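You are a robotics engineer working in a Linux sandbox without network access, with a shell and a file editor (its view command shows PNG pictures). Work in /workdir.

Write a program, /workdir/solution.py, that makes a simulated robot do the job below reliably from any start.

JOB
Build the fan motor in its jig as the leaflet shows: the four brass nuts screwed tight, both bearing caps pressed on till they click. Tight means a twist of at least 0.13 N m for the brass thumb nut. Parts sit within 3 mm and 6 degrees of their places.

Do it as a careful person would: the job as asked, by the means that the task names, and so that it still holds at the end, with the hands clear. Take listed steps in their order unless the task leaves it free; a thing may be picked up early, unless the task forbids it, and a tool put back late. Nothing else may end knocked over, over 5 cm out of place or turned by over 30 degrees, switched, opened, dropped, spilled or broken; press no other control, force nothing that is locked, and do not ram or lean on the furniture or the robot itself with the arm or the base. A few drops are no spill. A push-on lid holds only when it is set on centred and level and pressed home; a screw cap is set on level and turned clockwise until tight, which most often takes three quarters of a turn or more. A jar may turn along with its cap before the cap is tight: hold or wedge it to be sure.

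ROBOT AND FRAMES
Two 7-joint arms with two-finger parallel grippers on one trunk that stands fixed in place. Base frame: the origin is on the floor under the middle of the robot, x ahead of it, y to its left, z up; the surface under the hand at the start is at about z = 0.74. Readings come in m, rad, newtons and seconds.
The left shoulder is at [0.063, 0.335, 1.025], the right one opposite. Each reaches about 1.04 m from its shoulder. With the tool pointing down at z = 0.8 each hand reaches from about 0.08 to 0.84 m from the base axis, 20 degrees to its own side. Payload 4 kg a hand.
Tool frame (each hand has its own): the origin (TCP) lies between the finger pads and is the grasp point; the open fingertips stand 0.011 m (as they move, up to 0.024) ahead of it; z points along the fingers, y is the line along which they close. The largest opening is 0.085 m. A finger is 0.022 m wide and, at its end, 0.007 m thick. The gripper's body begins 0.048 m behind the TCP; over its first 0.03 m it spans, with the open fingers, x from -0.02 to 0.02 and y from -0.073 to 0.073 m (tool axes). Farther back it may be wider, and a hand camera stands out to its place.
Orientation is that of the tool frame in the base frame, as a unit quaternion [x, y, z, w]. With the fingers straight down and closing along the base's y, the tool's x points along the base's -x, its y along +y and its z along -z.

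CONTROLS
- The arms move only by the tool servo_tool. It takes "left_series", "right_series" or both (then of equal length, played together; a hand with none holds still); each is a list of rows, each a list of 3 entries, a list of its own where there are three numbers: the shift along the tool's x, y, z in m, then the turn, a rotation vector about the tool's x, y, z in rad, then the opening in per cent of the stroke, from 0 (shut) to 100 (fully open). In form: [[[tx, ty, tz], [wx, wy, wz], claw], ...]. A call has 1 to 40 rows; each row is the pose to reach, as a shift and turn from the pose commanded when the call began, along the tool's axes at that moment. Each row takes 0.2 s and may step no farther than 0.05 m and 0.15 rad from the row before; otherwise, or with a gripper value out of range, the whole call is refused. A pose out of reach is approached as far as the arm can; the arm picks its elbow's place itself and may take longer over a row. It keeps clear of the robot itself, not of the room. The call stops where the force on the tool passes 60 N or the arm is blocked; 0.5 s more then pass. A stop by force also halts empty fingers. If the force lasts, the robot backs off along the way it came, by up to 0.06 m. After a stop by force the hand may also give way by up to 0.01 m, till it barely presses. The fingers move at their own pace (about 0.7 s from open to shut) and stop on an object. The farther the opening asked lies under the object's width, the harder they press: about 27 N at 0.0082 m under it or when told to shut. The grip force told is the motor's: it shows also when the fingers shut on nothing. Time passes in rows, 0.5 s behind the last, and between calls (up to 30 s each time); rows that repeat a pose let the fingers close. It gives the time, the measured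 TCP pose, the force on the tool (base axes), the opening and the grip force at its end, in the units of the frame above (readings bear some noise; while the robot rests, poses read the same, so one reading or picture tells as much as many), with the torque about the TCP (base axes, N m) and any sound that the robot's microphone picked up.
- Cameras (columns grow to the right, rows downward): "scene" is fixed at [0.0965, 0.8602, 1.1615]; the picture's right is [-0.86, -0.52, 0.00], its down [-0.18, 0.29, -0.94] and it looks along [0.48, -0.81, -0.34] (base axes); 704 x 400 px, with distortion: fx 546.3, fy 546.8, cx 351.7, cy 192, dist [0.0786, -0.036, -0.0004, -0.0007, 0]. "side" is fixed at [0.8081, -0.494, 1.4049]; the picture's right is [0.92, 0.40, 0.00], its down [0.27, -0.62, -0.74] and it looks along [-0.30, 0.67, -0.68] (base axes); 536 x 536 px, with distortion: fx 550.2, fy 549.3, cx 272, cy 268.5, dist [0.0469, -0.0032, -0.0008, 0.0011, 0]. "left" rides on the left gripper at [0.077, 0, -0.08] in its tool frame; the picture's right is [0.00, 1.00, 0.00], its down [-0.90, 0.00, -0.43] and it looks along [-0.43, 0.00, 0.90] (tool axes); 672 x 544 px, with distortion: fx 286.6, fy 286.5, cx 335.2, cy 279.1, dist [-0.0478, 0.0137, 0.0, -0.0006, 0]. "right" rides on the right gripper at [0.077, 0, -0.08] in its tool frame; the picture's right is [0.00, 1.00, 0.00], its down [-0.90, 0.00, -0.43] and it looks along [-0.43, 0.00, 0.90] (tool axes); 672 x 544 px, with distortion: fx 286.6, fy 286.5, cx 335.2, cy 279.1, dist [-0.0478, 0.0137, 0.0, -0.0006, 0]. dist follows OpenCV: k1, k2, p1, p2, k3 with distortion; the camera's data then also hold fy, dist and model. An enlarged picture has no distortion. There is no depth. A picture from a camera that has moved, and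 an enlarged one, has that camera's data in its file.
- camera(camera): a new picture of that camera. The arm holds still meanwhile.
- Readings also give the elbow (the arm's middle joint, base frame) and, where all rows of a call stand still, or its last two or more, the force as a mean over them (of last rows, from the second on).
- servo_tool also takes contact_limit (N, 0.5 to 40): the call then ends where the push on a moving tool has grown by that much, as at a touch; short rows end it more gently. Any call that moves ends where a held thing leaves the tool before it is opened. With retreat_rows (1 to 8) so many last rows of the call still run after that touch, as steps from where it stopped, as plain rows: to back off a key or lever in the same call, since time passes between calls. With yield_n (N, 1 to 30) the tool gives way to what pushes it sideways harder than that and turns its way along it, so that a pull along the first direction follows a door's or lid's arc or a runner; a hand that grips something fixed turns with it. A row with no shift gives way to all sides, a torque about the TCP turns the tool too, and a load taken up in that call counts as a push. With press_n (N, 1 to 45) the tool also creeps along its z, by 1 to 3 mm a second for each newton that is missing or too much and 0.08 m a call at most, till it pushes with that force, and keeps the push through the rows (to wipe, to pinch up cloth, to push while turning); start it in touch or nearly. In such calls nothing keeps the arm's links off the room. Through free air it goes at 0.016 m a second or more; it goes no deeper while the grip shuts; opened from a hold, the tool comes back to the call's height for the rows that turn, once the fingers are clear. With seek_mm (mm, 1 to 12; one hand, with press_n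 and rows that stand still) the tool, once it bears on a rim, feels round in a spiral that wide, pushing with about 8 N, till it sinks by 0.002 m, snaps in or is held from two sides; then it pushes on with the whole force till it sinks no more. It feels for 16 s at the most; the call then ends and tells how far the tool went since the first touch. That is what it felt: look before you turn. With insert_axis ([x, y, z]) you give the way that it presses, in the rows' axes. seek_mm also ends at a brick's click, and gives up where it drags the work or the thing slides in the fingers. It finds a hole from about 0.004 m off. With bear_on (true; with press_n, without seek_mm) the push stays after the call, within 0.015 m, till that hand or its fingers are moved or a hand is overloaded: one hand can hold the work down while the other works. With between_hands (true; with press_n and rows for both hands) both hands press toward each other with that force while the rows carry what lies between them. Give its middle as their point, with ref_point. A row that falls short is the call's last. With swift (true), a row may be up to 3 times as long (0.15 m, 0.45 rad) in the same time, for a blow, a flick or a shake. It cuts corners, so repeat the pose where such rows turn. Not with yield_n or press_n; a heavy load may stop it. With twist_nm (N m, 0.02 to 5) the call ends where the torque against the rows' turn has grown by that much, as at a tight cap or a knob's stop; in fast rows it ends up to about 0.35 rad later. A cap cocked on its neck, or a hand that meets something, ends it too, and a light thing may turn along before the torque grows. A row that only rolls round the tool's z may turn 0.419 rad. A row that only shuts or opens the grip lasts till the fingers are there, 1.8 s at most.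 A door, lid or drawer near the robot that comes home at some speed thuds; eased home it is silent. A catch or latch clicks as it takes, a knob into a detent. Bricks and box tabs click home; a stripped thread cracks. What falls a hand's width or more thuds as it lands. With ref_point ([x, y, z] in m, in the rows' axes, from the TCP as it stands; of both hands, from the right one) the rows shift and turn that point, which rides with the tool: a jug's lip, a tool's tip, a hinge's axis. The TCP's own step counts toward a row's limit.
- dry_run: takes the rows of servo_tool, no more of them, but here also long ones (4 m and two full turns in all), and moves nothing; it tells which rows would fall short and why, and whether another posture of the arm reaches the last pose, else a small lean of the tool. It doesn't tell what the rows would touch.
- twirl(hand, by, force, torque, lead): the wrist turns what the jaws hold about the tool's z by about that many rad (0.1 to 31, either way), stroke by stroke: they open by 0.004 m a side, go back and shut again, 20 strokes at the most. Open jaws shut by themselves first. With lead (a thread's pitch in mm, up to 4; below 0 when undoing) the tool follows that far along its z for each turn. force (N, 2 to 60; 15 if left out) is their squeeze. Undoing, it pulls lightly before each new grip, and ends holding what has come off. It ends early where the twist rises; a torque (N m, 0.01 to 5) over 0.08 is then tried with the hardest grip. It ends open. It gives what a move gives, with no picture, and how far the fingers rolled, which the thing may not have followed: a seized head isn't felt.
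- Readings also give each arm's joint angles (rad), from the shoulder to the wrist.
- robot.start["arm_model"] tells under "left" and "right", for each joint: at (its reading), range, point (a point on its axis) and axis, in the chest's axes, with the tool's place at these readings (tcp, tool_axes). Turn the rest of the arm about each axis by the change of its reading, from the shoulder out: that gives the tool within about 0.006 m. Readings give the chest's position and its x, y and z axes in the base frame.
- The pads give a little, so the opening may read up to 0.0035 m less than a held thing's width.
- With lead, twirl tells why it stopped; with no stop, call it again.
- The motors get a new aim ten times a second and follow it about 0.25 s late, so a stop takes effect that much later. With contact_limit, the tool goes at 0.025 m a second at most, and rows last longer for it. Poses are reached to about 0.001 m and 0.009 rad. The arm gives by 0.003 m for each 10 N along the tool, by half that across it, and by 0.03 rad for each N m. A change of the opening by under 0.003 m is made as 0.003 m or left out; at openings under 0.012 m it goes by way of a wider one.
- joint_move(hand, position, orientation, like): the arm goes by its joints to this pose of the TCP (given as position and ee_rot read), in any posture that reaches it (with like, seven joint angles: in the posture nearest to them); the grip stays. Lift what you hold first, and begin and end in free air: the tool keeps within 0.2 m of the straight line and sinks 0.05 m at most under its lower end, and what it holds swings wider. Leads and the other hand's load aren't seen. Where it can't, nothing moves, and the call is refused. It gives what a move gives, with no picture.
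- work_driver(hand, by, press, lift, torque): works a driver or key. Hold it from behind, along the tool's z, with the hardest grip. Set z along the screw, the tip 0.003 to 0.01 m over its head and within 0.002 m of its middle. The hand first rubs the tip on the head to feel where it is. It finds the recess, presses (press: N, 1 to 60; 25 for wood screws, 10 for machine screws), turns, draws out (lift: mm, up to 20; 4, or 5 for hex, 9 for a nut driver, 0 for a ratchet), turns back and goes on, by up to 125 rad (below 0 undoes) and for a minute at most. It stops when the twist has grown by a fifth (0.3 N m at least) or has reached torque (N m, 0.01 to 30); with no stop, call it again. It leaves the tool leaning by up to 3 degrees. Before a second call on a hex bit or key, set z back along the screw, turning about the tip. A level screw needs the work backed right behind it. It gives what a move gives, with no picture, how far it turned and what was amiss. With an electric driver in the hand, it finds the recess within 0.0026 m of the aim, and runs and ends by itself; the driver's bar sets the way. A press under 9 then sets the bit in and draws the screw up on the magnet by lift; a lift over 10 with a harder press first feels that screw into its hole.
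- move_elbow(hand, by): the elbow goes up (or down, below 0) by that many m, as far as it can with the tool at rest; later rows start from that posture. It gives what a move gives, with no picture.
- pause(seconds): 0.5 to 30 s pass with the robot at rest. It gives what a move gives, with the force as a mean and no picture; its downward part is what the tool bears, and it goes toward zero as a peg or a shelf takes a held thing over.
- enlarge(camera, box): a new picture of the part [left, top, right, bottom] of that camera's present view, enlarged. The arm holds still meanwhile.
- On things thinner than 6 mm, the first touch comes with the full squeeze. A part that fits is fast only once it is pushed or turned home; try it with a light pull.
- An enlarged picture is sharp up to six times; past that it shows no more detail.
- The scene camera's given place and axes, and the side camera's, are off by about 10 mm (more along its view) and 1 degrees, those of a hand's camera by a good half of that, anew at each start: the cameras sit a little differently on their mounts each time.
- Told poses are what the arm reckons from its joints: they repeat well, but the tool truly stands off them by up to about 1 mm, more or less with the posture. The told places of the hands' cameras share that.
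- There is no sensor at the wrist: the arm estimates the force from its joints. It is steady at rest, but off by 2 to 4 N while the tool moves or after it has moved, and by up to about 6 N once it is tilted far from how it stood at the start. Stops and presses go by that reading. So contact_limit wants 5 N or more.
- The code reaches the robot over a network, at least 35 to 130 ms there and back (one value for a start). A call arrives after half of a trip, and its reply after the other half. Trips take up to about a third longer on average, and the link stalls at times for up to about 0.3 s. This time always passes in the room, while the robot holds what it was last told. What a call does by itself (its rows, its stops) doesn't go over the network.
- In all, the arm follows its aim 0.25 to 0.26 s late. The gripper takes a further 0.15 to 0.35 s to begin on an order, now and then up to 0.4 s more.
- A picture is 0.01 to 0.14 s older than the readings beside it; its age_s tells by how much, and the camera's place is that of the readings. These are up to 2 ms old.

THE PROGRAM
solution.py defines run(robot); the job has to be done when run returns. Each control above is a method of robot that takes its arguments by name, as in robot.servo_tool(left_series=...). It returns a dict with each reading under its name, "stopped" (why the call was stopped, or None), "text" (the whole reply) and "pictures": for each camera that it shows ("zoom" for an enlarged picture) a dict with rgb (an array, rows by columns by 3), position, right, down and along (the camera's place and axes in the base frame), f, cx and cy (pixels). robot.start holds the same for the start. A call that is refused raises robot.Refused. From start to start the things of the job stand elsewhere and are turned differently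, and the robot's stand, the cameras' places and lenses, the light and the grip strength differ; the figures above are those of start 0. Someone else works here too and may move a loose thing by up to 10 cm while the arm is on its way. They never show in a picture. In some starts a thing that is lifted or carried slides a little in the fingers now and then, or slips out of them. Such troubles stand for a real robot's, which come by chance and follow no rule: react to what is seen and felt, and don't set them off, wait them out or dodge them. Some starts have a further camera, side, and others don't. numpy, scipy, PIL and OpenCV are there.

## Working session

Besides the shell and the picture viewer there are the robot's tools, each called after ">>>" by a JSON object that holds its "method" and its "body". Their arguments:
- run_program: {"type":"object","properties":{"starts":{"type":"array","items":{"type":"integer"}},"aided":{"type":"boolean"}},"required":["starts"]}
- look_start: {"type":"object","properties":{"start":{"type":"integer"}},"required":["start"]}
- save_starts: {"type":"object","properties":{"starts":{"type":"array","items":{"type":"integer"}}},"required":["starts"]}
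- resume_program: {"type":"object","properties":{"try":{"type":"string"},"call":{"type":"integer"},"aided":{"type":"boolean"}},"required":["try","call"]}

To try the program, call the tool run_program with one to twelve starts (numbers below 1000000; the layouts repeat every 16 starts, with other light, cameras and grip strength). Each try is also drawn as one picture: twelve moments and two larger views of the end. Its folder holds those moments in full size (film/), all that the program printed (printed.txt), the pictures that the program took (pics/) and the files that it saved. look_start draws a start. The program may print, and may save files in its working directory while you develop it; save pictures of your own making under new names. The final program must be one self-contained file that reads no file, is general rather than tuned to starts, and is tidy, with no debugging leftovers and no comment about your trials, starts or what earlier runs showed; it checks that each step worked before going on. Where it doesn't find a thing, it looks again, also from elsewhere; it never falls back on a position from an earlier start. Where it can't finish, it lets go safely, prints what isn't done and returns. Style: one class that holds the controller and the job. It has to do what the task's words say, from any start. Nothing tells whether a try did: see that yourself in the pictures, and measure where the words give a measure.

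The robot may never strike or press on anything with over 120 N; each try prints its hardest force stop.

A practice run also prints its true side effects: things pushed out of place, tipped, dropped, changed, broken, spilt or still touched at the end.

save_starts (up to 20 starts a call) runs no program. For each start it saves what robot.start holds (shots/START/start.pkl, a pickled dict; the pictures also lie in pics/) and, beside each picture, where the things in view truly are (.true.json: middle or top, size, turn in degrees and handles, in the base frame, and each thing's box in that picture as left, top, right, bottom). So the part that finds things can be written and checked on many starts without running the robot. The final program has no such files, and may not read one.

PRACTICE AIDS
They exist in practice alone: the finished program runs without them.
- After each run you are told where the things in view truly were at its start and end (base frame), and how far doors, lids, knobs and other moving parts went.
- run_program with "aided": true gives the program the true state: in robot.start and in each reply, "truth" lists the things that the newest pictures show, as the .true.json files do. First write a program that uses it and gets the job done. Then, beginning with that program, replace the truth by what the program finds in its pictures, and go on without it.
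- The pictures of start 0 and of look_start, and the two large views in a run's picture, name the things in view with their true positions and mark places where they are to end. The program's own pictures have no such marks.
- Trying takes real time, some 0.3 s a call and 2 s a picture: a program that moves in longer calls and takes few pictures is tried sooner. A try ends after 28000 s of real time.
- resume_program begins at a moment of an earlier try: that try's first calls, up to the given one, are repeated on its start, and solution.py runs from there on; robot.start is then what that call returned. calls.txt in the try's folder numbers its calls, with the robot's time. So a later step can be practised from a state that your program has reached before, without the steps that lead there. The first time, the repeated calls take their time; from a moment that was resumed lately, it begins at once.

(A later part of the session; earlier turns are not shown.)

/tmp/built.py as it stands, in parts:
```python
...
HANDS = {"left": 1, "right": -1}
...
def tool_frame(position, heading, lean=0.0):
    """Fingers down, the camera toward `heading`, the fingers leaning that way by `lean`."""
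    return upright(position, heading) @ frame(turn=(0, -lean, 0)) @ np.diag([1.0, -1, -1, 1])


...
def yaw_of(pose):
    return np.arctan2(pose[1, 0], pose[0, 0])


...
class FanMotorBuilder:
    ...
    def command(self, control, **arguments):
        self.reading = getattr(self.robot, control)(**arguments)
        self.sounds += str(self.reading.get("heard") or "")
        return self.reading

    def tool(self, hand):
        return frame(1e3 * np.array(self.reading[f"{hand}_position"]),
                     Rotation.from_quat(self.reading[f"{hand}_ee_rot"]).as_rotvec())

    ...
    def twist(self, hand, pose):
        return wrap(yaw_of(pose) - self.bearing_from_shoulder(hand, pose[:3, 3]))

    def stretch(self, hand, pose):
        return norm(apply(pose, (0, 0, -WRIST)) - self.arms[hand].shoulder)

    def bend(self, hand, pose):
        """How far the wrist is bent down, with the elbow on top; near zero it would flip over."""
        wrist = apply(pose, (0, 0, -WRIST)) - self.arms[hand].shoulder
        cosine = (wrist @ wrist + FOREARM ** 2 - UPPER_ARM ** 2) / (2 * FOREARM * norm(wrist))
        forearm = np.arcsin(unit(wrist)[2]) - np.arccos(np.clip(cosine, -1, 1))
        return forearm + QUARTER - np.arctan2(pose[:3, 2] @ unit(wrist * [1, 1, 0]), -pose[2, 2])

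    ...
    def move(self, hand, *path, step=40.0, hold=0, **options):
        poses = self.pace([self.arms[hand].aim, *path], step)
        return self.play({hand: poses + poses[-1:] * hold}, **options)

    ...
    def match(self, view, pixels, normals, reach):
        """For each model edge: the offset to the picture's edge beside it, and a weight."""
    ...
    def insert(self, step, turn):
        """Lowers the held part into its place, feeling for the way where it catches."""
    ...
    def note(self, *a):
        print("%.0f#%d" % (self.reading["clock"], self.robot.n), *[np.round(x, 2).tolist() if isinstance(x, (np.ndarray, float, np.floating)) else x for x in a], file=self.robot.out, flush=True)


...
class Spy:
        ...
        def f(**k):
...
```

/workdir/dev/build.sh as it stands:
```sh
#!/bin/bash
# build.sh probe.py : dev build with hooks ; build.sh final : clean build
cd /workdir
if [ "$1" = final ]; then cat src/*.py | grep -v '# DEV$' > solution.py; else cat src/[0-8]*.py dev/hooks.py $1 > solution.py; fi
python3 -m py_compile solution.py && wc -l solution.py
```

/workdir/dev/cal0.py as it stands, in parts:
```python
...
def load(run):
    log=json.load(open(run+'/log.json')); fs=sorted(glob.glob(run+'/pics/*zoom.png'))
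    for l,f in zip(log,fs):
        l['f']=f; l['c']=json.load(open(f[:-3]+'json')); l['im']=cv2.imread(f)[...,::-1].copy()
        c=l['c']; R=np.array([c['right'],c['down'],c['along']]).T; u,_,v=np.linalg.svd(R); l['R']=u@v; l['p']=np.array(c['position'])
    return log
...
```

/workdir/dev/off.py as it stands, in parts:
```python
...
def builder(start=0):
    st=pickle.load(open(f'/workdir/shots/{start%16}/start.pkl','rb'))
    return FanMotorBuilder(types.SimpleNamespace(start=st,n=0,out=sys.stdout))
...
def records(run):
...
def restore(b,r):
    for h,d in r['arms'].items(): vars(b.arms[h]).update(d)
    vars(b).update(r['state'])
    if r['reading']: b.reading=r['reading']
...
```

View /workdir/dev/a.png

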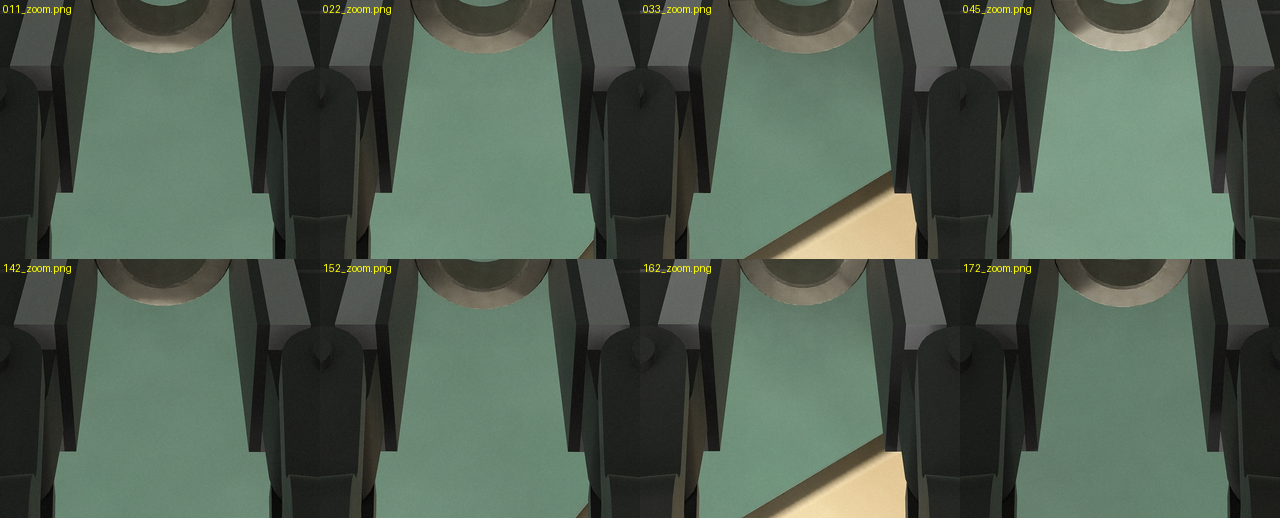

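```bash
cd /workdir; python3 - <<'E'
import sys; sys.path.insert(0,'dev')
from off import *
R=records('runs/017_start18')
for n in (41,50,77): print(R[n-1]['args'], R[n-1]['reading']['clock']-R[n-2]['reading']['clock']); print(R[n-1]['reply']['text'][:300])
for s in (18,20,21):
  R=records('runs/017_start%d'%s)
  print([(round(R[i]['reading']['clock']-R[i-1]['reading']['clock'],1),max(R[i]['reading'][h+'_grasp_force'] for h in HANDS)) for i in range(4,len(R),9)])
E
```

```text
{'right_series': [[[0, 0, 0], [0, 0, 0], 28.0]]} 1.8999999999999915
clock: 67.1
left_position: [0.4907, 0.52, 1.0199]
left_ee_rot: [0.98, 0.197, -0.001, 0.001]
left_ft_force: [0.5, -0.9, 0.4]
left_mean force: [0.57, -0.79, 0.37]
left_torque: [0.1, -0.06, -0.16]
left_grip_width: 0.0852
left_grasp_force: 0.0
left_joint angles: [-0.342, 0.408, 0.117, 1.426, -0.049, 1.3
{'right_series': [[[0, 0, 0], [0, 0, 0], 28.0]]} 1.1999999999999886
clock: 79.6
left_position: [0.4906, 0.52, 1.0199]
left_ee_rot: [0.98, 0.197, -0.001, 0.001]
left_ft_force: [0.1, -0.4, 0.7]
left_mean force: [-0.09, -0.46, 0.69]
left_torque: [-0.01, -0.17, -0.1]
left_grip_width: 0.0852
left_grasp_force: 0.1
left_joint angles: [-0.342, 0.408, 0.117, 1.426, -0.049, 1
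{'right_series': [[[0, 0, 0], [0, 0, 0], 27.411764705882355]]} 1.0
clock: 117.1
left_position: [0.4907, 0.52, 1.0199]
left_ee_rot: [0.98, 0.197, -0.001, 0.001]
left_ft_force: [-1.4, -0.6, 0.7]
left_mean force: [-1.32, -0.69, 0.79]
left_torque: [0.06, -0.38, 0.17]
left_grip_width: 0.0852
left_grasp_force: 0.1
left_joint angles: [-0.342, 0.408, 0.117, 1.426, -0.049, 
[(1.2, 1.1), (1.1, 1.2), (1.1, 1.5), (1.1, 1.4), (1.9, 0.5), (1.2, 23.7), (1.2, 1.2), (1.2, 1.6), (1.0, 14.1), (1.4, 3.2), (1.2, 2.1), (1.2, 0.8), (1.2, 1.8), (1.2, 3.2), (1.4, 4.2), (1.2, 1.9)]
[(1.2, 0.6), (1.1, 1.4), (1.1, 2.1), (1.2, 0.7), (1.2, 3.3), (1.0, 1.8), (1.9, 0.1), (1.0, 1.0), (1.1, 3.0), (1.2, 21.3), (1.2, 2.1), (1.2, 3.5), (1.2, 2.6), (1.2, 3.8), (1.2, 1.8), (1.2, 1.9)]
[(1.1, 0.2), (1.1, 1.3), (1.2, 1.9), (1.2, 0.2), (1.2, 0.1), (1.1, 1.3), (1.2, 1.1), (1.2, 0.4), (1.2, 0.1), (1.0, 1.6), (1.8, 0.3), (1.0, 0.2), (1.2, 0.1), (1.9, 0.3), (1.1, 2.3), (1.2, 0.3)]
```

```bash
cd /workdir; cat > dev/moved.py <<'E'
# moved.py runs... : things that changed place on the bench while no hand was near/holding; and drops
from off import *
for run in sys.argv[1:]:
    R=records(run); last={}; out=[]
    if not R: continue
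    prev=None
    for r in R:
        st=r['reply'].get('stopped') or ''
        if 'left the tool' in st:
            h='left' if 'left hand' in st else 'right'; k=r['state']['held']
            j=r['state']['jig'][:3,3]; p=1e3*np.array(r['reply'][h+'_position'])
            if k and k.kind!='felt ring': out.append(f"  DROP #{r['n']} {k.kind} in {r['stack'][-4]} tcp-jig {np.rint(p-j)}")
        T=r['reply'].get('truth')
        if not T: continue
        for t in T:
            c=1e3*np.array(t['centre']); L=last.setdefault(t['name'],[])
            if not L or min(norm(c-x) for x in L)>15:
                j=r['state']['jig']; k=r['state']['held']
                if r['n']>45 and j is not None and norm((c-j[:3,3])[:2])>45 and not (k and t['foot_top_z'][0]>0.745):
                    out.append(f"  #{r['n']} step{r['state']['done']} {t['name']} at {np.rint(c-j[:3,3])} tilt {t['tilt']} from {[np.rint(x-j[:3,3])[:2].tolist() for x in L if len(L)<3]}")
                L.append(c)
    print(run); print('\n'.join(out[:7]))
E
python3 dev/moved.py runs/015* runs/016* 2>&1 | cut -c1-170
```

```text
runs/015_start16
  #380 step12 brass thumb nut at [-102.   58.    4.] tilt 0 from []
runs/015_start19

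runs/015_start20
  #505 step4 wound stator at [-180.  124.   19.] tilt 0 from []
  #549 step4 wound stator at [-171.  145.   19.] tilt 0 from []
runs/015_start23

runs/015_start24
  DROP #471 nut in pick tcp-jig [ 101. -198.   39.]
runs/015_start26
  DROP #118 stator in travel tcp-jig [-102.  125.   92.]
  #118 step4 wound stator at [-128.  185.   17.] tilt 0 from [[-159.0, 237.0]]
  #220 step9 studded end bell at [-81.   6.  54.] tilt 114 from []
  #220 step9 front end bell at [-101.   -7.   44.] tilt 116 from []
  #220 step9 sleeve bearing at [-60.  20.  64.] tilt 114 from []
  #220 step9 felt oil ring at [-63.  18.  63.] tilt 114 from []
  #220 step9 wound stator at [-82.   6.  53.] tilt 116 from []
runs/016_start17
  #85 step2 felt oil ring at [-119.  -19.    3.] tilt 0 from []
runs/016_start18
  DROP #531 slinger in travel tcp-jig [-20.  32. 160.]
  #531 step16 oil slinger at [-44. 126.   7.] tilt 91 from [[-89.0, 218.0]]
  #532 step16 oil slinger at [-85. 180.   7.] tilt 90 from [[-89.0, 218.0], [-44.0, 126.0]]
runs/016_start20
  #58 step1 sleeve bearing at [-146.   25.   10.] tilt 2 from [[-145.0, -10.0], [24.0, 246.0]]
  #59 step1 sleeve bearing at [-147.   44.    9.] tilt 0 from []
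  #60 step1 sleeve bearing at [-149.   82.    9.] tilt 0 from []
runs/016_start21
  DROP #190 front bell in travel tcp-jig [  67. -106.  111.]
runs/016_start22
  DROP #374 nut in travel tcp-jig [-130. -290.   52.]
  #491 step14 felt oil ring at [ 84. 129.   4.] tilt 1 from []
runs/016_start25

runs/016_start27
  DROP #207 nut in travel tcp-jig [  1. -44. 157.]
  #207 step9 brass thumb nut at [-14. -76.   6.] tilt 0 from []
runs/016_start28

runs/016_start29

runs/016_start30
  #132 step3 blue bearing cap at [-179.   21.    4.] tilt 0 from []
  #194 step3 blue bearing cap at [-179.    4.    6.] tilt 7 from []
runs/016_start31
  #407 step12 brass thumb nut at [-74. 107.   5.] tilt 0 from []
runs/016_start39
  #103 step2 felt oil ring at [-215.   91.    4.] tilt 0 from []
```

```bash
cd /workdir; python3 - <<'E'
import sys; sys.path.insert(0,'dev')
from off import *
R=records('runs/016_start29'); b=builder(29)
for r in R[:60]:
    if 'right_series' in r['args'] or r['args'].get('hand')=='right':
        restore(b,r); T=b.tool('right')
        print(r['n'],r['stack'][-4:-2],np.round(r['reply']['right_joint angles'],2),np.rint(T[:3,3]),round(b.stretch('right',T)),round(b.bend('right',T),2),round(b.twist('right',T),2),[k[:60] for k in r['reply'] if 'reach' in k])
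print(np.round(b.jig[:3,3]))
st=pickle.load(open('shots/13/start.pkl','rb')); print(st['arm_model']['right']['axis'],st['arm_model']['left']['axis'])
E
```

```text
1 ['find_jig', 'move_both'] [ 2.89 -0.36  2.42  1.57  0.41  1.04 -0.57] [ 560. -200. 1040.] 530 1.0 -0.26 []
4 ['calibrate_hands', 'move_both'] [ 2.26 -0.46  2.49  1.45  0.28  1.33 -0.18] [ 489. -520. 1020.] 559 1.31 0.02 []
18 ['calibrate_hands', 'move'] [ 2.82 -0.34  2.34  2.12  0.62  0.44 -0.55] [ 478. -162.  921.] 377 0.38 -0.0 []
20 ['calibrate_hands', 'move'] [ 3.06 -0.72  2.14  1.66  0.99  1.11 -1.56] [ 546. -108.  922.] 508 0.79 -0.74 []
22 ['calibrate_hands', 'move'] [ 3.05 -1.03  1.83  1.26  0.98  1.51 -2.3 ] [563. -70. 922.] 602 1.2 -1.69 []
24 ['calibrate_hands', 'move'] [ 2.93 -1.17  1.59  1.29  1.18  1.66 -0.71] [ 580. -120.  922.] 597 1.19 -0.01 []
26 ['calibrate_hands', 'move'] [ 2.96 -1.23  1.48  1.28  1.27  1.75  0.84] [ 576. -108.  922.] 599 1.19 1.58 []
28 ['calibrate_hands', 'move'] [ 2.34 -1.25  1.31  1.87  1.2   1.36 -0.05] [ 521. -233.  922.] 452 0.72 0.88 []
30 ['scan', 'move_both'] [ 1.96 -0.76  1.1   2.    0.97  1.37 -1.05] [ 445. -321. 1041.] 414 0.85 -0.02 []
35 ['scan', 'move_both'] [ 2.56 -0.97  1.61  1.18  1.2   1.47 -0.63] [ 705. -322. 1041.] 620 1.07 -0.01 []
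41 ['travel', 'move'] [ 2.56 -0.97  1.61  1.18  1.2   1.47 -0.63] [ 705. -322. 1041.] 619 1.07 -0.01 []
42 ['fetch', 'pick'] [ 2.84 -0.61  2.61  1.16  0.37  1.1  -0.21] [ 705. -321. 1042.] 620 1.07 -0.01 ['right hand out of reach, approached as far as the arm can']
43 ['travel', 'move'] [ 3.06 -1.19  1.71  1.04  1.18  1.54 -0.14] [650. -66. 911.] 645 1.19 0.39 ['right hand out of reach, approached as far as the arm can']
45 ['pick', 'move'] [ 3.06 -1.23  1.61  1.04  1.27  1.59 -0.16] [649. -66. 912.] 645 1.19 0.39 ['right hand out of reach, approached as far as the arm can']
46 ['pick', 'move'] [ 3.06 -1.25  1.57  1.04  1.31  1.62 -0.17] [650. -66. 910.] 645 1.19 0.39 ['right hand out of reach, approached as far as the arm can']
47 ['withdraw', 'release'] [ 3.06 -1.25  1.57  1.04  1.31  1.62 -0.17] [650. -65. 910.] 645 1.19 0.39 []
48 ['release', 'move'] [ 3.06 -1.21  1.61  1.02  1.25  1.61 -0.15] [648. -67. 925.] 648 1.22 0.39 []
49 ['travel', 'move'] [ 1.96 -0.94  1.46  1.47  0.96  1.71 -0.77] [ 491. -520. 1021.] 557 1.29 0.02 []
[ 579. -121.  741.]
[[0.0, 0.0, 1.0], [0.6731, 0.7396, 0.0], [-0.3856, 0.3509, -0.8534], [-0.3416, 0.8049, 0.4853], [-0.8645, -0.4716, 0.1737], [-0.4791, 0.8778, -0.0012], [-0.0024, 0.0001, 1.0]] [[0.0, 0.0, -1.0], [0.3022, 0.9533, 0.0], [0.3661, -0.116, 0.9233], [0.6091, 0.78, -0.1435], [0.7698, -0.625, -0.1298], [0.6302, 0.7764, -0.0006], [0.0013, -0.0017, -1.0]]
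```

```bash
cd /workdir; python3 - <<'E'
import pickle,numpy as np
for s in range(16):
    st=pickle.load(open(f'shots/{s}/start.pkl','rb'))
    print(s,*[f"{np.round(st[h+'_joint angles'],2).tolist()} {np.round(st[h+'_position'],2).tolist()}" for h in ('left','right')])
E
head -5 runs/016_start29/calls.txt | cut -c1-300; ls runs/016_start29; for s in 20 21 18 39; do python3 -c "
import pickle,numpy as np
r=pickle.load(open('runs/017_start$s/log.pkl','rb'))['reply']; print($s,$s%16,r['left_joint angles'],r['right_joint angles'])"; done
```

```text
0 [0.51, 0.45, 0.91, 1.53, -0.36, 1.34, -2.71] [0.51, 0.37, 1.02] [0.76, 0.33, -0.03, 1.41, 0.01, 1.4, 2.35] [0.38, -0.01, 1.06]
1 [-0.74, 0.52, -1.28, 1.63, 0.51, 1.38, 2.54] [0.46, 0.3, 1.03] [0.33, 0.37, -0.33, 1.32, 0.12, 1.46, 2.49] [0.45, -0.09, 1.08]
2 [0.64, 0.53, 1.14, 1.41, -0.48, 1.5, -2.66] [0.52, 0.35, 1.05] [0.35, 0.41, -0.33, 1.38, 0.13, 1.36, 2.46] [0.45, -0.08, 1.04]
3 [-0.43, 0.3, -0.74, 1.49, 0.21, 1.42, 2.83] [0.46, 0.29, 1.07] [0.04, 0.4, -0.68, 1.45, 0.25, 1.39, 2.41] [0.44, -0.12, 1.05]
4 [-0.03, 0.26, -0.56, 1.52, 0.14, 1.4, 2.6] [0.43, 0.17, 1.07] [-0.24, 0.53, -0.88, 1.4, 0.41, 1.4, 2.5] [0.51, -0.2, 1.03]
5 [-0.31, 0.61, -1.0, 1.5, 0.52, 1.31, 2.4] [0.5, 0.2, 0.99] [0.08, 0.34, -0.58, 1.37, 0.18, 1.49, 2.49] [0.44, -0.13, 1.09]
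6 [-0.74, 0.48, -1.24, 1.59, 0.46, 1.4, 2.59] [0.46, 0.3, 1.04] [-0.21, 0.28, -0.8, 1.48, 0.2, 1.47, 2.54] [0.42, -0.18, 1.09]
7 [-0.1, 0.48, -0.67, 1.33, 0.29, 1.44, 2.59] [0.51, 0.19, 1.05] [-0.27, 0.54, -0.88, 1.49, 0.42, 1.31, 2.5] [0.5, -0.21, 1.0]
8 [-0.78, 0.5, -1.28, 1.64, 0.48, 1.37, 2.58] [0.45, 0.3, 1.03] [-0.12, 0.34, -0.76, 1.53, 0.23, 1.37, 2.48] [0.43, -0.16, 1.05]
9 [-0.13, 0.52, -0.75, 1.36, 0.35, 1.4, 2.53] [0.51, 0.18, 1.03] [-0.04, 0.36, -0.72, 1.47, 0.24, 1.4, 2.45] [0.44, -0.14, 1.06]
10 [-0.2, 0.56, -0.88, 1.37, 0.43, 1.4, 2.46] [0.51, 0.18, 1.03] [-0.33, 0.34, -1.01, 1.5, 0.29, 1.47, 2.46] [0.42, -0.18, 1.08]
11 [-0.62, 0.49, -1.15, 1.56, 0.45, 1.39, 2.57] [0.47, 0.28, 1.04] [-0.02, 0.59, -0.7, 1.34, 0.38, 1.35, 2.46] [0.52, -0.14, 1.0]
12 [-0.08, 0.32, -0.38, 1.48, 0.12, 1.36, 2.84] [0.48, 0.25, 1.05] [-0.45, 0.54, -1.05, 1.53, 0.48, 1.35, 2.49] [0.49, -0.24, 1.01]
13 [0.31, 0.39, -0.38, 1.33, 0.14, 1.44, 2.46] [0.45, 0.09, 1.06] [-0.74, 0.55, -1.2, 1.55, 0.52, 1.4, 2.64] [0.48, -0.33, 1.03]
14 [-0.43, 0.71, -1.27, 1.48, 0.68, 1.44, 2.28] [0.5, 0.21, 1.0] [0.01, 0.35, -0.68, 1.41, 0.22, 1.45, 2.46] [0.44, -0.13, 1.08]
15 [-0.14, 0.34, -0.44, 1.56, 0.15, 1.28, 2.82] [0.48, 0.25, 1.02] [0.03, 0.56, -0.64, 1.28, 0.32, 1.41, 2.5] [0.52, -0.14, 1.03]
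1 5.6 s servo_tool
2 5.7 s enlarge
3 9.7 s enlarge
4 14.7 s servo_tool
5 17.5 s servo_tool
calls.txt
film.png
log.pkl
log.txt
printed.txt
solution.py
20 4 [0.021, 0.421, -0.749, 1.429, 0.288, 1.401, 2.368] [-0.578, 0.419, -0.244, 1.422, 0.105, 1.309, -0.07]
21 5 [-0.162, 0.459, -0.642, 1.494, 0.279, 1.281, 2.632] [-0.59, 0.424, -0.262, 1.419, 0.11, 1.312, -0.075]
18 2 [-0.342, 0.408, 0.117, 1.426, -0.049, 1.312, 0.066] [-0.08, 0.557, -0.721, 1.384, 0.367, 1.337, 2.494]
39 7 [0.241, 0.386, -0.438, 1.407, 0.164, 1.386, 2.461] [-0.538, 0.417, -0.176, 1.422, 0.073, 1.311, -0.045]
```

```bash
cd /workdir; cat > dev/p6.py <<'E'
def run(robot):
    robot=Spy(robot); b=robot.b=FanMotorBuilder(robot)
    def jm(h,pose,like):
        try:
            b.command("joint_move",hand=h,position=(pose[:3,3]/1e3).tolist(),orientation=Rotation.from_matrix(pose[:3,:3]).as_quat().tolist(),like=like)
            b.arms[h].aim=b.tool(h)
        except robot.Refused as e: b.note('refused',e)
        b.note(h,like,b.reading[h+'_joint angles'],b.reading[h+'_position'])
    try:
        b.note([b.reading[h+'_joint angles'] for h in HANDS])
        h='right'; arm=b.arms[h]
        pose=tool_frame(arm.shoulder+(320,0,30),yaw_of(arm.aim))
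        b.move(h,pose); b.note(b.reading[h+'_joint angles'])
        pose=tool_frame(arm.shoulder+(320,0,30),0); plain=[0,0.1,0,1.8,0,1.2,0]
        jm(h,pose,plain)
        for like in ([0,0.1,0,1.8,3,-1.2,3],[0,0.1,3,-1.8,3,1.2,0],[0,0.1,3,-1.8,0,-1.2,3],[3,-0.1,0,-1.8,0,-1.2,3]):
            jm(h,pose,like); jm(h,pose,plain)
    except Exception: b.note("CRASH",traceback.format_exc())
E
dev/build.sh dev/p6.py
```

```text
1351 solution.py
```

>>> {"method": "run_program", "body": {"starts": [29], "aided": true}}

```text
start 29: the program ran to its end; ended at 23 s after 10 calls; force stops 0; side effects: none; picture: runs/018_start29/film.png
truly, at the start (base frame, m): studded end bell middle [0.624, 0.049, 0.78], turned 158.0 degrees; front end bell middle [0.718, -0.335, 0.756], turned 81.0 degrees; sleeve bearing middle [0.655, -0.176, 0.748], turned -150.0 degrees; felt oil ring middle [0.485, -0.082, 0.744], turned 23.0 degrees; sleeve bearing middle [0.382, -0.362, 0.748], turned 161.0 degrees; felt oil ring middle [0.496, -0.414, 0.744], turned -71.0 degrees; wound stator middle [0.484, 0.084, 0.758], turned 66.0 degrees; motor rotor middle [0.491, -0.154, 0.799], turned 75.0 degrees; nylon spacer middle [0.577, 0.148, 0.745], turned -166.0 degrees; thrust ring middle [0.702, -0.175, 0.744], turned -52.0 degrees; oil slinger middle [0.643, 0.143, 0.744], turned -75.0 degrees; blue bearing cap middle [0.389, 0.068, 0.745], turned -149.0 degrees; black bearing cap middle [0.41, -0.316, 0.745], turned -116.0 degrees; brass thumb nut middle [0.424, -0.129, 0.745], turned 73.0 degrees; brass thumb nut middle [0.655, -0.434, 0.745], turned -5.0 degrees; brass thumb nut middle [0.38, -0.166, 0.745], turned -7.0 degrees
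truly, at the end (base frame, m): studded end bell middle [0.624, 0.049, 0.78], turned 158.0 degrees; front end bell middle [0.718, -0.335, 0.756], turned 81.0 degrees; sleeve bearing middle [0.655, -0.176, 0.748], turned -150.0 degrees; felt oil ring middle [0.485, -0.082, 0.744], turned 23.0 degrees; sleeve bearing middle [0.382, -0.362, 0.748], turned 161.0 degrees; felt oil ring middle [0.496, -0.414, 0.744], turned -71.0 degrees; wound stator middle [0.484, 0.084, 0.758], turned 66.0 degrees; motor rotor middle [0.491, -0.154, 0.799], turned 75.0 degrees; nylon spacer middle [0.577, 0.148, 0.745], turned -166.0 degrees; thrust ring middle [0.702, -0.175, 0.744], turned -52.0 degrees; oil slinger middle [0.643, 0.143, 0.744], turned -75.0 degrees; blue bearing cap middle [0.389, 0.068, 0.745], turned -149.0 degrees; black bearing cap middle [0.41, -0.316, 0.745], turned -116.0 degrees; brass thumb nut middle [0.424, -0.129, 0.745], turned 73.0 degrees; brass thumb nut middle [0.655, -0.434, 0.745], turned -5.0 degrees; brass thumb nut middle [0.38, -0.166, 0.745], turned -7.0 degrees
```

```bash
cd /workdir; cut -c1-250 runs/018_start29/log.txt
```

```text
0#0 [[-0.075, 0.555, -0.723, 1.358, 0.365, 1.361, 2.492], [2.084, -0.59, 1.431, 1.59, 0.585, 1.634, 2.505]]
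1#1 [1.918, -0.583, 1.292, 1.82, 0.559, 1.511, 2.429]
9#2 right [0, 0.1, 0, 1.8, 0, 1.2, 0] [-0.002, 0.037, 0.0, 1.792, 0.0, 1.309, 0.003] [0.3799, -0.3297, 1.0551]
10#3 right [0, 0.1, 0, 1.8, 3, -1.2, 3] [0.0, 0.038, 0.002, 1.792, 0.0, 1.309, 0.003] [0.3799, -0.3296, 1.0549]
11#4 right [0, 0.1, 0, 1.8, 0, 1.2, 0] [0.0, 0.038, 0.002, 1.792, 0.0, 1.309, 0.003] [0.3799, -0.3296, 1.055]
13#5 right [0, 0.1, 3, -1.8, 3, 1.2, 0] [-0.454, 0.058, -0.475, 1.78, 0.028, 1.311, -0.026] [0.3799, -0.33, 1.0549]
15#6 right [0, 0.1, 0, 1.8, 0, 1.2, 0] [-0.12, 0.042, -0.122, 1.789, 0.005, 1.309, -0.002] [0.38, -0.3296, 1.055]
17#7 right [0, 0.1, 3, -1.8, 0, -1.2, 3] [-0.358, 0.052, -0.374, 1.782, 0.021, 1.311, -0.017] [0.3801, -0.3297, 1.0548]
19#8 right [0, 0.1, 0, 1.8, 0, 1.2, 0] [-0.112, 0.042, -0.113, 1.789, 0.005, 1.309, -0.002] [0.38, -0.3297, 1.055]
21#9 right [3, -0.1, 0, -1.8, 0, -1.2, 3] [-0.314, 0.049, -0.326, 1.785, 0.017, 1.309, -0.014] [0.3799, -0.3298, 1.0548]
23#10 right [0, 0.1, 0, 1.8, 0, 1.2, 0] [-0.129, 0.042, -0.133, 1.789, 0.007, 1.309, -0.002] [0.3799, -0.3298, 1.0548]
```

>>> {"method": "save_starts", "body": {"starts": [100,101,102,103,104,105,106,107,108,109,110,111,112,113,114,115,116,117,118,119]}}

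```text
shots/100: start.pkl, pics/000_scene.true.json, pics/000_right.true.json, pics/000_left.true.json, pics/000_side.true.json
shots/101: start.pkl, pics/000_scene.true.json, pics/000_right.true.json, pics/000_left.true.json, pics/000_side.true.json
shots/102: start.pkl, pics/000_scene.true.json, pics/000_right.true.json, pics/000_left.true.json, pics/000_side.true.json
shots/103: start.pkl, pics/000_scene.true.json, pics/000_right.true.json, pics/000_left.true.json, pics/000_side.true.json
shots/104: start.pkl, pics/000_scene.true.json, pics/000_right.true.json, pics/000_left.true.json, pics/000_side.true.json
shots/105: start.pkl, pics/000_scene.true.json, pics/000_right.true.json, pics/000_left.true.json, pics/000_side.true.json
shots/106: start.pkl, pics/000_scene.true.json, pics/000_right.true.json, pics/000_left.true.json, pics/000_side.true.json
shots/107: start.pkl, pics/000_scene.true.json, pics/000_right.true.json, pics/000_left.true.json, pics/000_side.true.json
shots/108: start.pkl, pics/000_scene.true.json, pics/000_right.true.json, pics/000_left.true.json, pics/000_side.true.json
shots/109: start.pkl, pics/000_scene.true.json, pics/000_right.true.json, pics/000_left.true.json, pics/000_side.true.json
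shots/110: start.pkl, pics/000_scene.true.json, pics/000_right.true.json, pics/000_left.true.json, pics/000_side.true.json
shots/111: start.pkl, pics/000_scene.true.json, pics/000_right.true.json, pics/000_left.true.json, pics/000_side.true.json
shots/112: start.pkl, pics/000_scene.true.json, pics/000_right.true.json, pics/000_left.true.json, pics/000_side.true.json
shots/113: start.pkl, pics/000_scene.true.json, pics/000_right.true.json, pics/000_left.true.json, pics/000_side.true.json
shots/114: start.pkl, pics/000_scene.true.json, pics/000_right.true.json, pics/000_left.true.json, pics/000_side.true.json
shots/115: start.pkl, pics/000_scene.true.json, pics/000_right.true.json, pics/000_left.true.json, pics/000_side.true.json
shots/116: start.pkl, pics/000_scene.true.json, pics/000_right.true.json, pics/000_left.true.json, pics/000_side.true.json
shots/117: start.pkl, pics/000_scene.true.json, pics/000_right.true.json, pics/000_left.true.json, pics/000_side.true.json
shots/118: start.pkl, pics/000_scene.true.json, pics/000_right.true.json, pics/000_left.true.json, pics/000_side.true.json
shots/119: start.pkl, pics/000_scene.true.json, pics/000_right.true.json, pics/000_left.true.json, pics/000_side.true.json
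```

>>> {"method": "save_starts", "body": {"starts": [120,121,122,123,124,125,126,127,128,129,130,131,132,133,134,135,136,137,138,139]}}

```text
shots/120: start.pkl, pics/000_scene.true.json, pics/000_right.true.json, pics/000_left.true.json, pics/000_side.true.json
shots/121: start.pkl, pics/000_scene.true.json, pics/000_right.true.json, pics/000_left.true.json, pics/000_side.true.json
shots/122: start.pkl, pics/000_scene.true.json, pics/000_right.true.json, pics/000_left.true.json, pics/000_side.true.json
shots/123: start.pkl, pics/000_scene.true.json, pics/000_right.true.json, pics/000_left.true.json, pics/000_side.true.json
shots/124: start.pkl, pics/000_scene.true.json, pics/000_right.true.json, pics/000_left.true.json, pics/000_side.true.json
shots/125: start.pkl, pics/000_scene.true.json, pics/000_right.true.json, pics/000_left.true.json, pics/000_side.true.json
shots/126: start.pkl, pics/000_scene.true.json, pics/000_right.true.json, pics/000_left.true.json, pics/000_side.true.json
shots/127: start.pkl, pics/000_scene.true.json, pics/000_right.true.json, pics/000_left.true.json, pics/000_side.true.json
shots/128: start.pkl, pics/000_scene.true.json, pics/000_right.true.json, pics/000_left.true.json, pics/000_side.true.json
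shots/129: start.pkl, pics/000_scene.true.json, pics/000_right.true.json, pics/000_left.true.json, pics/000_side.true.json
shots/130: start.pkl, pics/000_scene.true.json, pics/000_right.true.json, pics/000_left.true.json, pics/000_side.true.json
shots/131: start.pkl, pics/000_scene.true.json, pics/000_right.true.json, pics/000_left.true.json, pics/000_side.true.json
shots/132: start.pkl, pics/000_scene.true.json, pics/000_right.true.json, pics/000_left.true.json, pics/000_side.true.json
shots/133: start.pkl, pics/000_scene.true.json, pics/000_right.true.json, pics/000_left.true.json, pics/000_side.true.json
shots/134: start.pkl, pics/000_scene.true.json, pics/000_right.true.json, pics/000_left.true.json, pics/000_side.true.json
shots/135: start.pkl, pics/000_scene.true.json, pics/000_right.true.json, pics/000_left.true.json, pics/000_side.true.json
shots/136: start.pkl, pics/000_scene.true.json, pics/000_right.true.json, pics/000_left.true.json, pics/000_side.true.json
shots/137: start.pkl, pics/000_scene.true.json, pics/000_right.true.json, pics/000_left.true.json, pics/000_side.true.json
shots/138: start.pkl, pics/000_scene.true.json, pics/000_right.true.json, pics/000_left.true.json, pics/000_side.true.json
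shots/139: start.pkl, pics/000_scene.true.json, pics/000_right.true.json, pics/000_left.true.json, pics/000_side.true.json
```

>>> {"method": "save_starts", "body": {"starts": [140,141,142,143,144,145,146,147,148,149,150,151,152,153,154,155,156,157,158,159]}}

```text
shots/140: start.pkl, pics/000_scene.true.json, pics/000_right.true.json, pics/000_left.true.json, pics/000_side.true.json
shots/141: start.pkl, pics/000_scene.true.json, pics/000_right.true.json, pics/000_left.true.json, pics/000_side.true.json
shots/142: start.pkl, pics/000_scene.true.json, pics/000_right.true.json, pics/000_left.true.json, pics/000_side.true.json
shots/143: start.pkl, pics/000_scene.true.json, pics/000_right.true.json, pics/000_left.true.json, pics/000_side.true.json
shots/144: start.pkl, pics/000_scene.true.json, pics/000_right.true.json, pics/000_left.true.json, pics/000_side.true.json
shots/145: start.pkl, pics/000_scene.true.json, pics/000_right.true.json, pics/000_left.true.json, pics/000_side.true.json
shots/146: start.pkl, pics/000_scene.true.json, pics/000_right.true.json, pics/000_left.true.json, pics/000_side.true.json
shots/147: start.pkl, pics/000_scene.true.json, pics/000_right.true.json, pics/000_left.true.json, pics/000_side.true.json
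shots/148: start.pkl, pics/000_scene.true.json, pics/000_right.true.json, pics/000_left.true.json, pics/000_side.true.json
shots/149: start.pkl, pics/000_scene.true.json, pics/000_right.true.json, pics/000_left.true.json, pics/000_side.true.json
shots/150: start.pkl, pics/000_scene.true.json, pics/000_right.true.json, pics/000_left.true.json, pics/000_side.true.json
shots/151: start.pkl, pics/000_scene.true.json, pics/000_right.true.json, pics/000_left.true.json, pics/000_side.true.json
shots/152: start.pkl, pics/000_scene.true.json, pics/000_right.true.json, pics/000_left.true.json, pics/000_side.true.json
shots/153: start.pkl, pics/000_scene.true.json, pics/000_right.true.json, pics/000_left.true.json, pics/000_side.true.json
shots/154: start.pkl, pics/000_scene.true.json, pics/000_right.true.json, pics/000_left.true.json, pics/000_side.true.json
shots/155: start.pkl, pics/000_scene.true.json, pics/000_right.true.json, pics/000_left.true.json, pics/000_side.true.json
shots/156: start.pkl, pics/000_scene.true.json, pics/000_right.true.json, pics/000_left.true.json, pics/000_side.true.json
shots/157: start.pkl, pics/000_scene.true.json, pics/000_right.true.json, pics/000_left.true.json, pics/000_side.true.json
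shots/158: start.pkl, pics/000_scene.true.json, pics/000_right.true.json, pics/000_left.true.json, pics/000_side.true.json
shots/159: start.pkl, pics/000_scene.true.json, pics/000_right.true.json, pics/000_left.true.json, pics/000_side.true.json
```

```bash
cd /workdir; python3 - <<'E'
import pickle,numpy as np
Q=[]
for s in range(100,160):
    st=pickle.load(open(f'shots/{s}/start.pkl','rb'))
    for h in ('left','right'):
        q=np.array(st[h+'_joint angles']); Q.append(q)
        if q[1]<0.1 or abs(q[2])>1.4 or q[3]<0 or q[5]<0 or abs(q[4])>1: print(s,h,q.tolist(),st[h+'_position'])
    p=st['pictures']['left']
    if s<104 or p['rgb'].shape!=(544,672,3): print(s,p['rgb'].shape,p['f'],st['chest position'])
print(np.min(Q,0),np.max(Q,0))
F=[pickle.load(open(f'shots/{s}/start.pkl','rb')) for s in range(100,160)]
print(np.ptp([f['chest position'] for f in F],axis=0), min(f['pictures']['left']['f'] for f in F), max(f['pictures']['left']['f'] for f in F))
print(np.percentile([f['pictures'][h]['rgb'].mean() for f in F for h in ('left','right')],[0,5,50,95,100]))
E
```

```text
100 (544, 672, 3) 286.6 [0.0001, -0.0001, 1.0248]
101 (544, 672, 3) 286.6 [-0.0, 0.0001, 1.0248]
102 left [2.442, -0.745, 1.452, 1.454, 0.752, 1.737, 2.265] [0.4757, 0.2618, 1.0855]
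102 (544, 672, 3) 286.6 [0.0001, 0.0001, 1.0249]
103 (544, 672, 3) 286.6 [0.0, 0.0, 1.0246]
107 left [2.192, -0.719, 1.328, 1.56, 0.707, 1.737, 2.342] [0.4391, 0.3206, 1.0922]
109 right [-0.801, 0.641, -1.522, 1.58, 0.639, 1.534, 2.409] [0.4529, -0.2997, 1.049]
118 left [2.307, -0.658, 1.499, 1.525, 0.661, 1.649, 2.375] [0.4605, 0.2892, 1.0807]
122 right [-0.693, 0.677, -1.445, 1.593, 0.675, 1.475, 2.346] [0.4685, -0.2761, 1.0211]
125 right [-0.874, 0.581, -1.539, 1.534, 0.579, 1.583, 2.492] [0.4427, -0.315, 1.078]
141 right [-0.812, 0.667, -1.539, 1.611, 0.667, 1.518, 2.384] [0.4515, -0.3023, 1.0379]
146 left [2.313, -0.824, 1.398, 1.662, 0.808, 1.635, 2.217] [0.4575, 0.2935, 1.031]
151 right [-0.733, 0.592, -1.436, 1.511, 0.586, 1.545, 2.449] [0.4617, -0.2866, 1.0631]
157 right [2.068, -0.675, 1.358, 1.669, 0.66, 1.625, 2.416] [0.4242, -0.3398, 1.0687]
[-0.874 -0.824 -1.539  1.154 -0.506  1.201 -2.813] [2.442 0.77  1.499 1.669 0.808 1.737 2.796]
[0.0006 0.0004 0.0004] 286.6 286.6
[ 80.54211802  87.38426973 101.30429861 127.12394037 141.98768857]
```

```bash
cd /workdir
python3 - <<'E'
import sys,re,ast,collections; sys.path.insert(0,'dev')
from off import *
key={'studded bell':'studded','front bell':'front','bearing':'sleeve','felt ring':'felt','blue cap':'blue','black cap':'black','nut':'nut','thrust ring':'thrust'}
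T=collections.defaultdict(list);F=collections.defaultdict(list)
for run in sorted(glob.glob('runs/01[56]*')):
    s=int(run.split('start')[1]); tr={}
    for f in glob.glob(f'shots/{s%16}/pics/*true.json'):
        for t in json.load(open(f))['things']: tr[(t['name'],*t['centre'][:2])]=1
    best={}; fs=[]
    for l in open(run+'/log.txt'):
        if 'STOCK' in l: break
        m=re.match(r'.*seen (.*) (\[.*\]) (.*)',l)
        if m:
            k=m[1];p=np.array(ast.literal_eval(m[2]));me=float(m[3])
            hit=[t for t in tr if norm(1e3*np.array(t[1:])-p)<(5 if key.get(k,k) in t[0] else 0)]
            near=[t for t in tr if norm(1e3*np.array(t[1:])-p)<(45 if 'bell' in t[0] or 'tor' in t[0] else 15)]
            if hit: best[hit[0]]=(k,max(me,best.get(hit[0],(0,0))[1]))
            elif not near: F[k].append((round(me,2),s,*p.astype(int).tolist()))
    for k,me in best.values(): T[k].append(round(me,2))
for k in T: print(k,len(T[k]),sorted(T[k])[:5],'FALSE',len(F[k]),sorted(F[k])[::-1][:6] if k!='nut' else sorted(x[0] for x in F[k]))
E
```

```text
rotor 18 [0.36, 0.44, 0.45, 0.48, 0.49] FALSE 0 []
front bell 18 [0.56, 0.57, 0.59, 0.6, 0.6] FALSE 0 []
studded bell 18 [0.57, 0.6, 0.61, 0.64, 0.64] FALSE 0 []
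stator 17 [0.47, 0.55, 0.56, 0.57, 0.59] FALSE 0 []
spacer 18 [0.66, 0.71, 0.77, 0.77, 0.8] FALSE 3 [(0.24, 20, 974, 2), (0.22, 26, 900, 45), (0.17, 20, 902, -286)]
slinger 18 [0.77, 0.78, 0.78, 0.79, 0.8] FALSE 0 []
felt ring 36 [0.73, 0.75, 0.75, 0.76, 0.77] FALSE 0 []
thrust ring 17 [0.69, 0.71, 0.71, 0.72, 0.75] FALSE 0 []
blue cap 17 [0.74, 0.75, 0.75, 0.75, 0.76] FALSE 0 []
nut 54 [0.65, 0.66, 0.66, 0.7, 0.7] FALSE 34 [0.63, 0.65, 0.66, 0.67, 0.68, 0.68, 0.69, 0.69, 0.69, 0.69, 0.7, 0.7, 0.71, 0.71, 0.71, 0.71, 0.72, 0.72, 0.73, 0.73, 0.73, 0.73, 0.74, 0.75, 0.75, 0.75, 0.76, 0.77, 0.78, 0.78, 0.78, 0.79, 0.82, 0.83]
black cap 18 [0.43, 0.47, 0.5, 0.56, 0.58] FALSE 5 [(0.26, 19, 631, -22), (0.24, 23, 632, -172), (0.23, 22, 632, -22), (0.21, 27, 532, 27), (0.17, 30, 631, -73)]
bearing 35 [0.48, 0.53, 0.55, 0.56, 0.57] FALSE 0 []
```

```bash
cd /workdir; python3 - <<'E'
import sys,re,ast,collections,glob,numpy as np
np.set_printoptions(precision=2,suppress=True,linewidth=200)
T=collections.defaultdict(list); G=collections.defaultdict(list)
for run in sorted(glob.glob('runs/01[56]*')):
    for l in open(run+'/log.txt'):
        m=re.match(r'.*inspect (.*?) (\[.*?\]) (\S+) (\S+) (\[.*\])',l)
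        if m and not ('015' in run and m[1]=='nut'): T[m[1]].append([ast.literal_eval(m[2])[2],float(m[3]),float(m[4]),*ast.literal_eval(m[5])])
        m=re.match(r'.*gauge (.*?) (\[.*?\]) (\[.*?\]) (\S+)',l)
        if m and not ('015' in run and m[1]=='nut') and not ('016' in run and 'felt' in m[1]): G[m[1]].append(float(m[4]))
for k,v in T.items():
    v=np.array(v); print(k,len(v),'z',np.sort(v[:,0])[[0,-2,-1]],'tilt',v[:,1].max(),'sup',np.sort(v[:,2])[:4],'hue',np.sort(v[:,3])[[0,-1]],'sat',np.sort(v[:,4])[[0,-1]],'val',np.sort(v[:,5])[[0,1,-1]],'| gauge',np.sort(G[k])[:3])
E
```

```text
studded bell 17 z [-0.13  0.36  0.43] tilt 0.01 sup [0.77 0.78 0.8  0.81] hue [ 83.14 111.08] sat [0.05 0.08] val [0.89 0.92 1.24] | gauge [0.73 0.75 0.76]
bearing 27 z [-0.19  0.72  0.99] tilt 0.01 sup [0.76 0.82 0.82 0.83] hue [34.32 43.27] sat [0.54 0.66] val [0.62 0.66 1.07] | gauge [0.46 0.71 0.73]
felt ring 25 z [-0.42  0.73  2.98] tilt 0.01 sup [0.33 0.38 0.74 0.74] hue [ 48.21 103.82] sat [0.06 0.31] val [0.69 0.71 1.3 ] | gauge [0.25 0.65 0.7 ]
blue cap 15 z [-0.04  0.34  0.35] tilt 0.01 sup [0.69 0.72 0.72 0.73] hue [-142.75 -139.55] sat [0.56 0.62] val [0.63 0.64 0.94] | gauge [0.49 0.49 0.51]
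stator 14 z [-0.43  0.3   0.44] tilt 0.01 sup [0.74 0.74 0.75 0.75] hue [18.99 22.78] sat [0.74 0.79] val [0.79 0.8  1.01] | gauge [0.87 0.88 0.88]
rotor 14 z [-0.57 -0.08 -0.02] tilt 0.01 sup [0.77 0.81 0.81 0.81] hue [ 97.71 120.27] sat [0.04 0.07] val [1.01 1.03 1.4 ] | gauge [0.73 0.73 0.73]
spacer 14 z [-0.02  0.91  0.93] tilt 0.01 sup [0.76 0.78 0.78 0.79] hue [ 78.   105.24] sat [0.06 0.1 ] val [0.51 0.54 0.81] | gauge [0.54 0.58 0.58]
thrust ring 14 z [-0.06  1.68  1.78] tilt 0.01 sup [0.73 0.74 0.78 0.8 ] hue [3.29 7.68] sat [0.5  0.66] val [0.42 0.48 0.74] | gauge [0.64 0.65 0.65]
front bell 14 z [-0.22  0.2   0.28] tilt 0.0 sup [0.77 0.79 0.79 0.8 ] hue [ 93.04 123.71] sat [0.05 0.09] val [0.9  0.93 1.06] | gauge [0.86 0.87 0.87]
black cap 8 z [-0.05  0.35  0.74] tilt 0.01 sup [0.77 0.79 0.82 0.86] hue [ 92.24 157.93] sat [0.05 0.08] val [0.22 0.22 0.37] | gauge [0.76 0.78 0.79]
slinger 7 z [0.89 1.69 1.97] tilt 0.01 sup [0.87 0.89 0.89 0.9 ] hue [43.51 48.33] sat [0.57 0.77] val [0.55 0.55 0.71] | gauge [0.54 0.57 0.59]
nut 36 z [-0.45  2.06  2.82] tilt 0.01 sup [0.8  0.8  0.8  0.81] hue [45.29 48.78] sat [0.65 0.75] val [0.64 0.71 1.57] | gauge [0.67 0.69 0.7 ]
```

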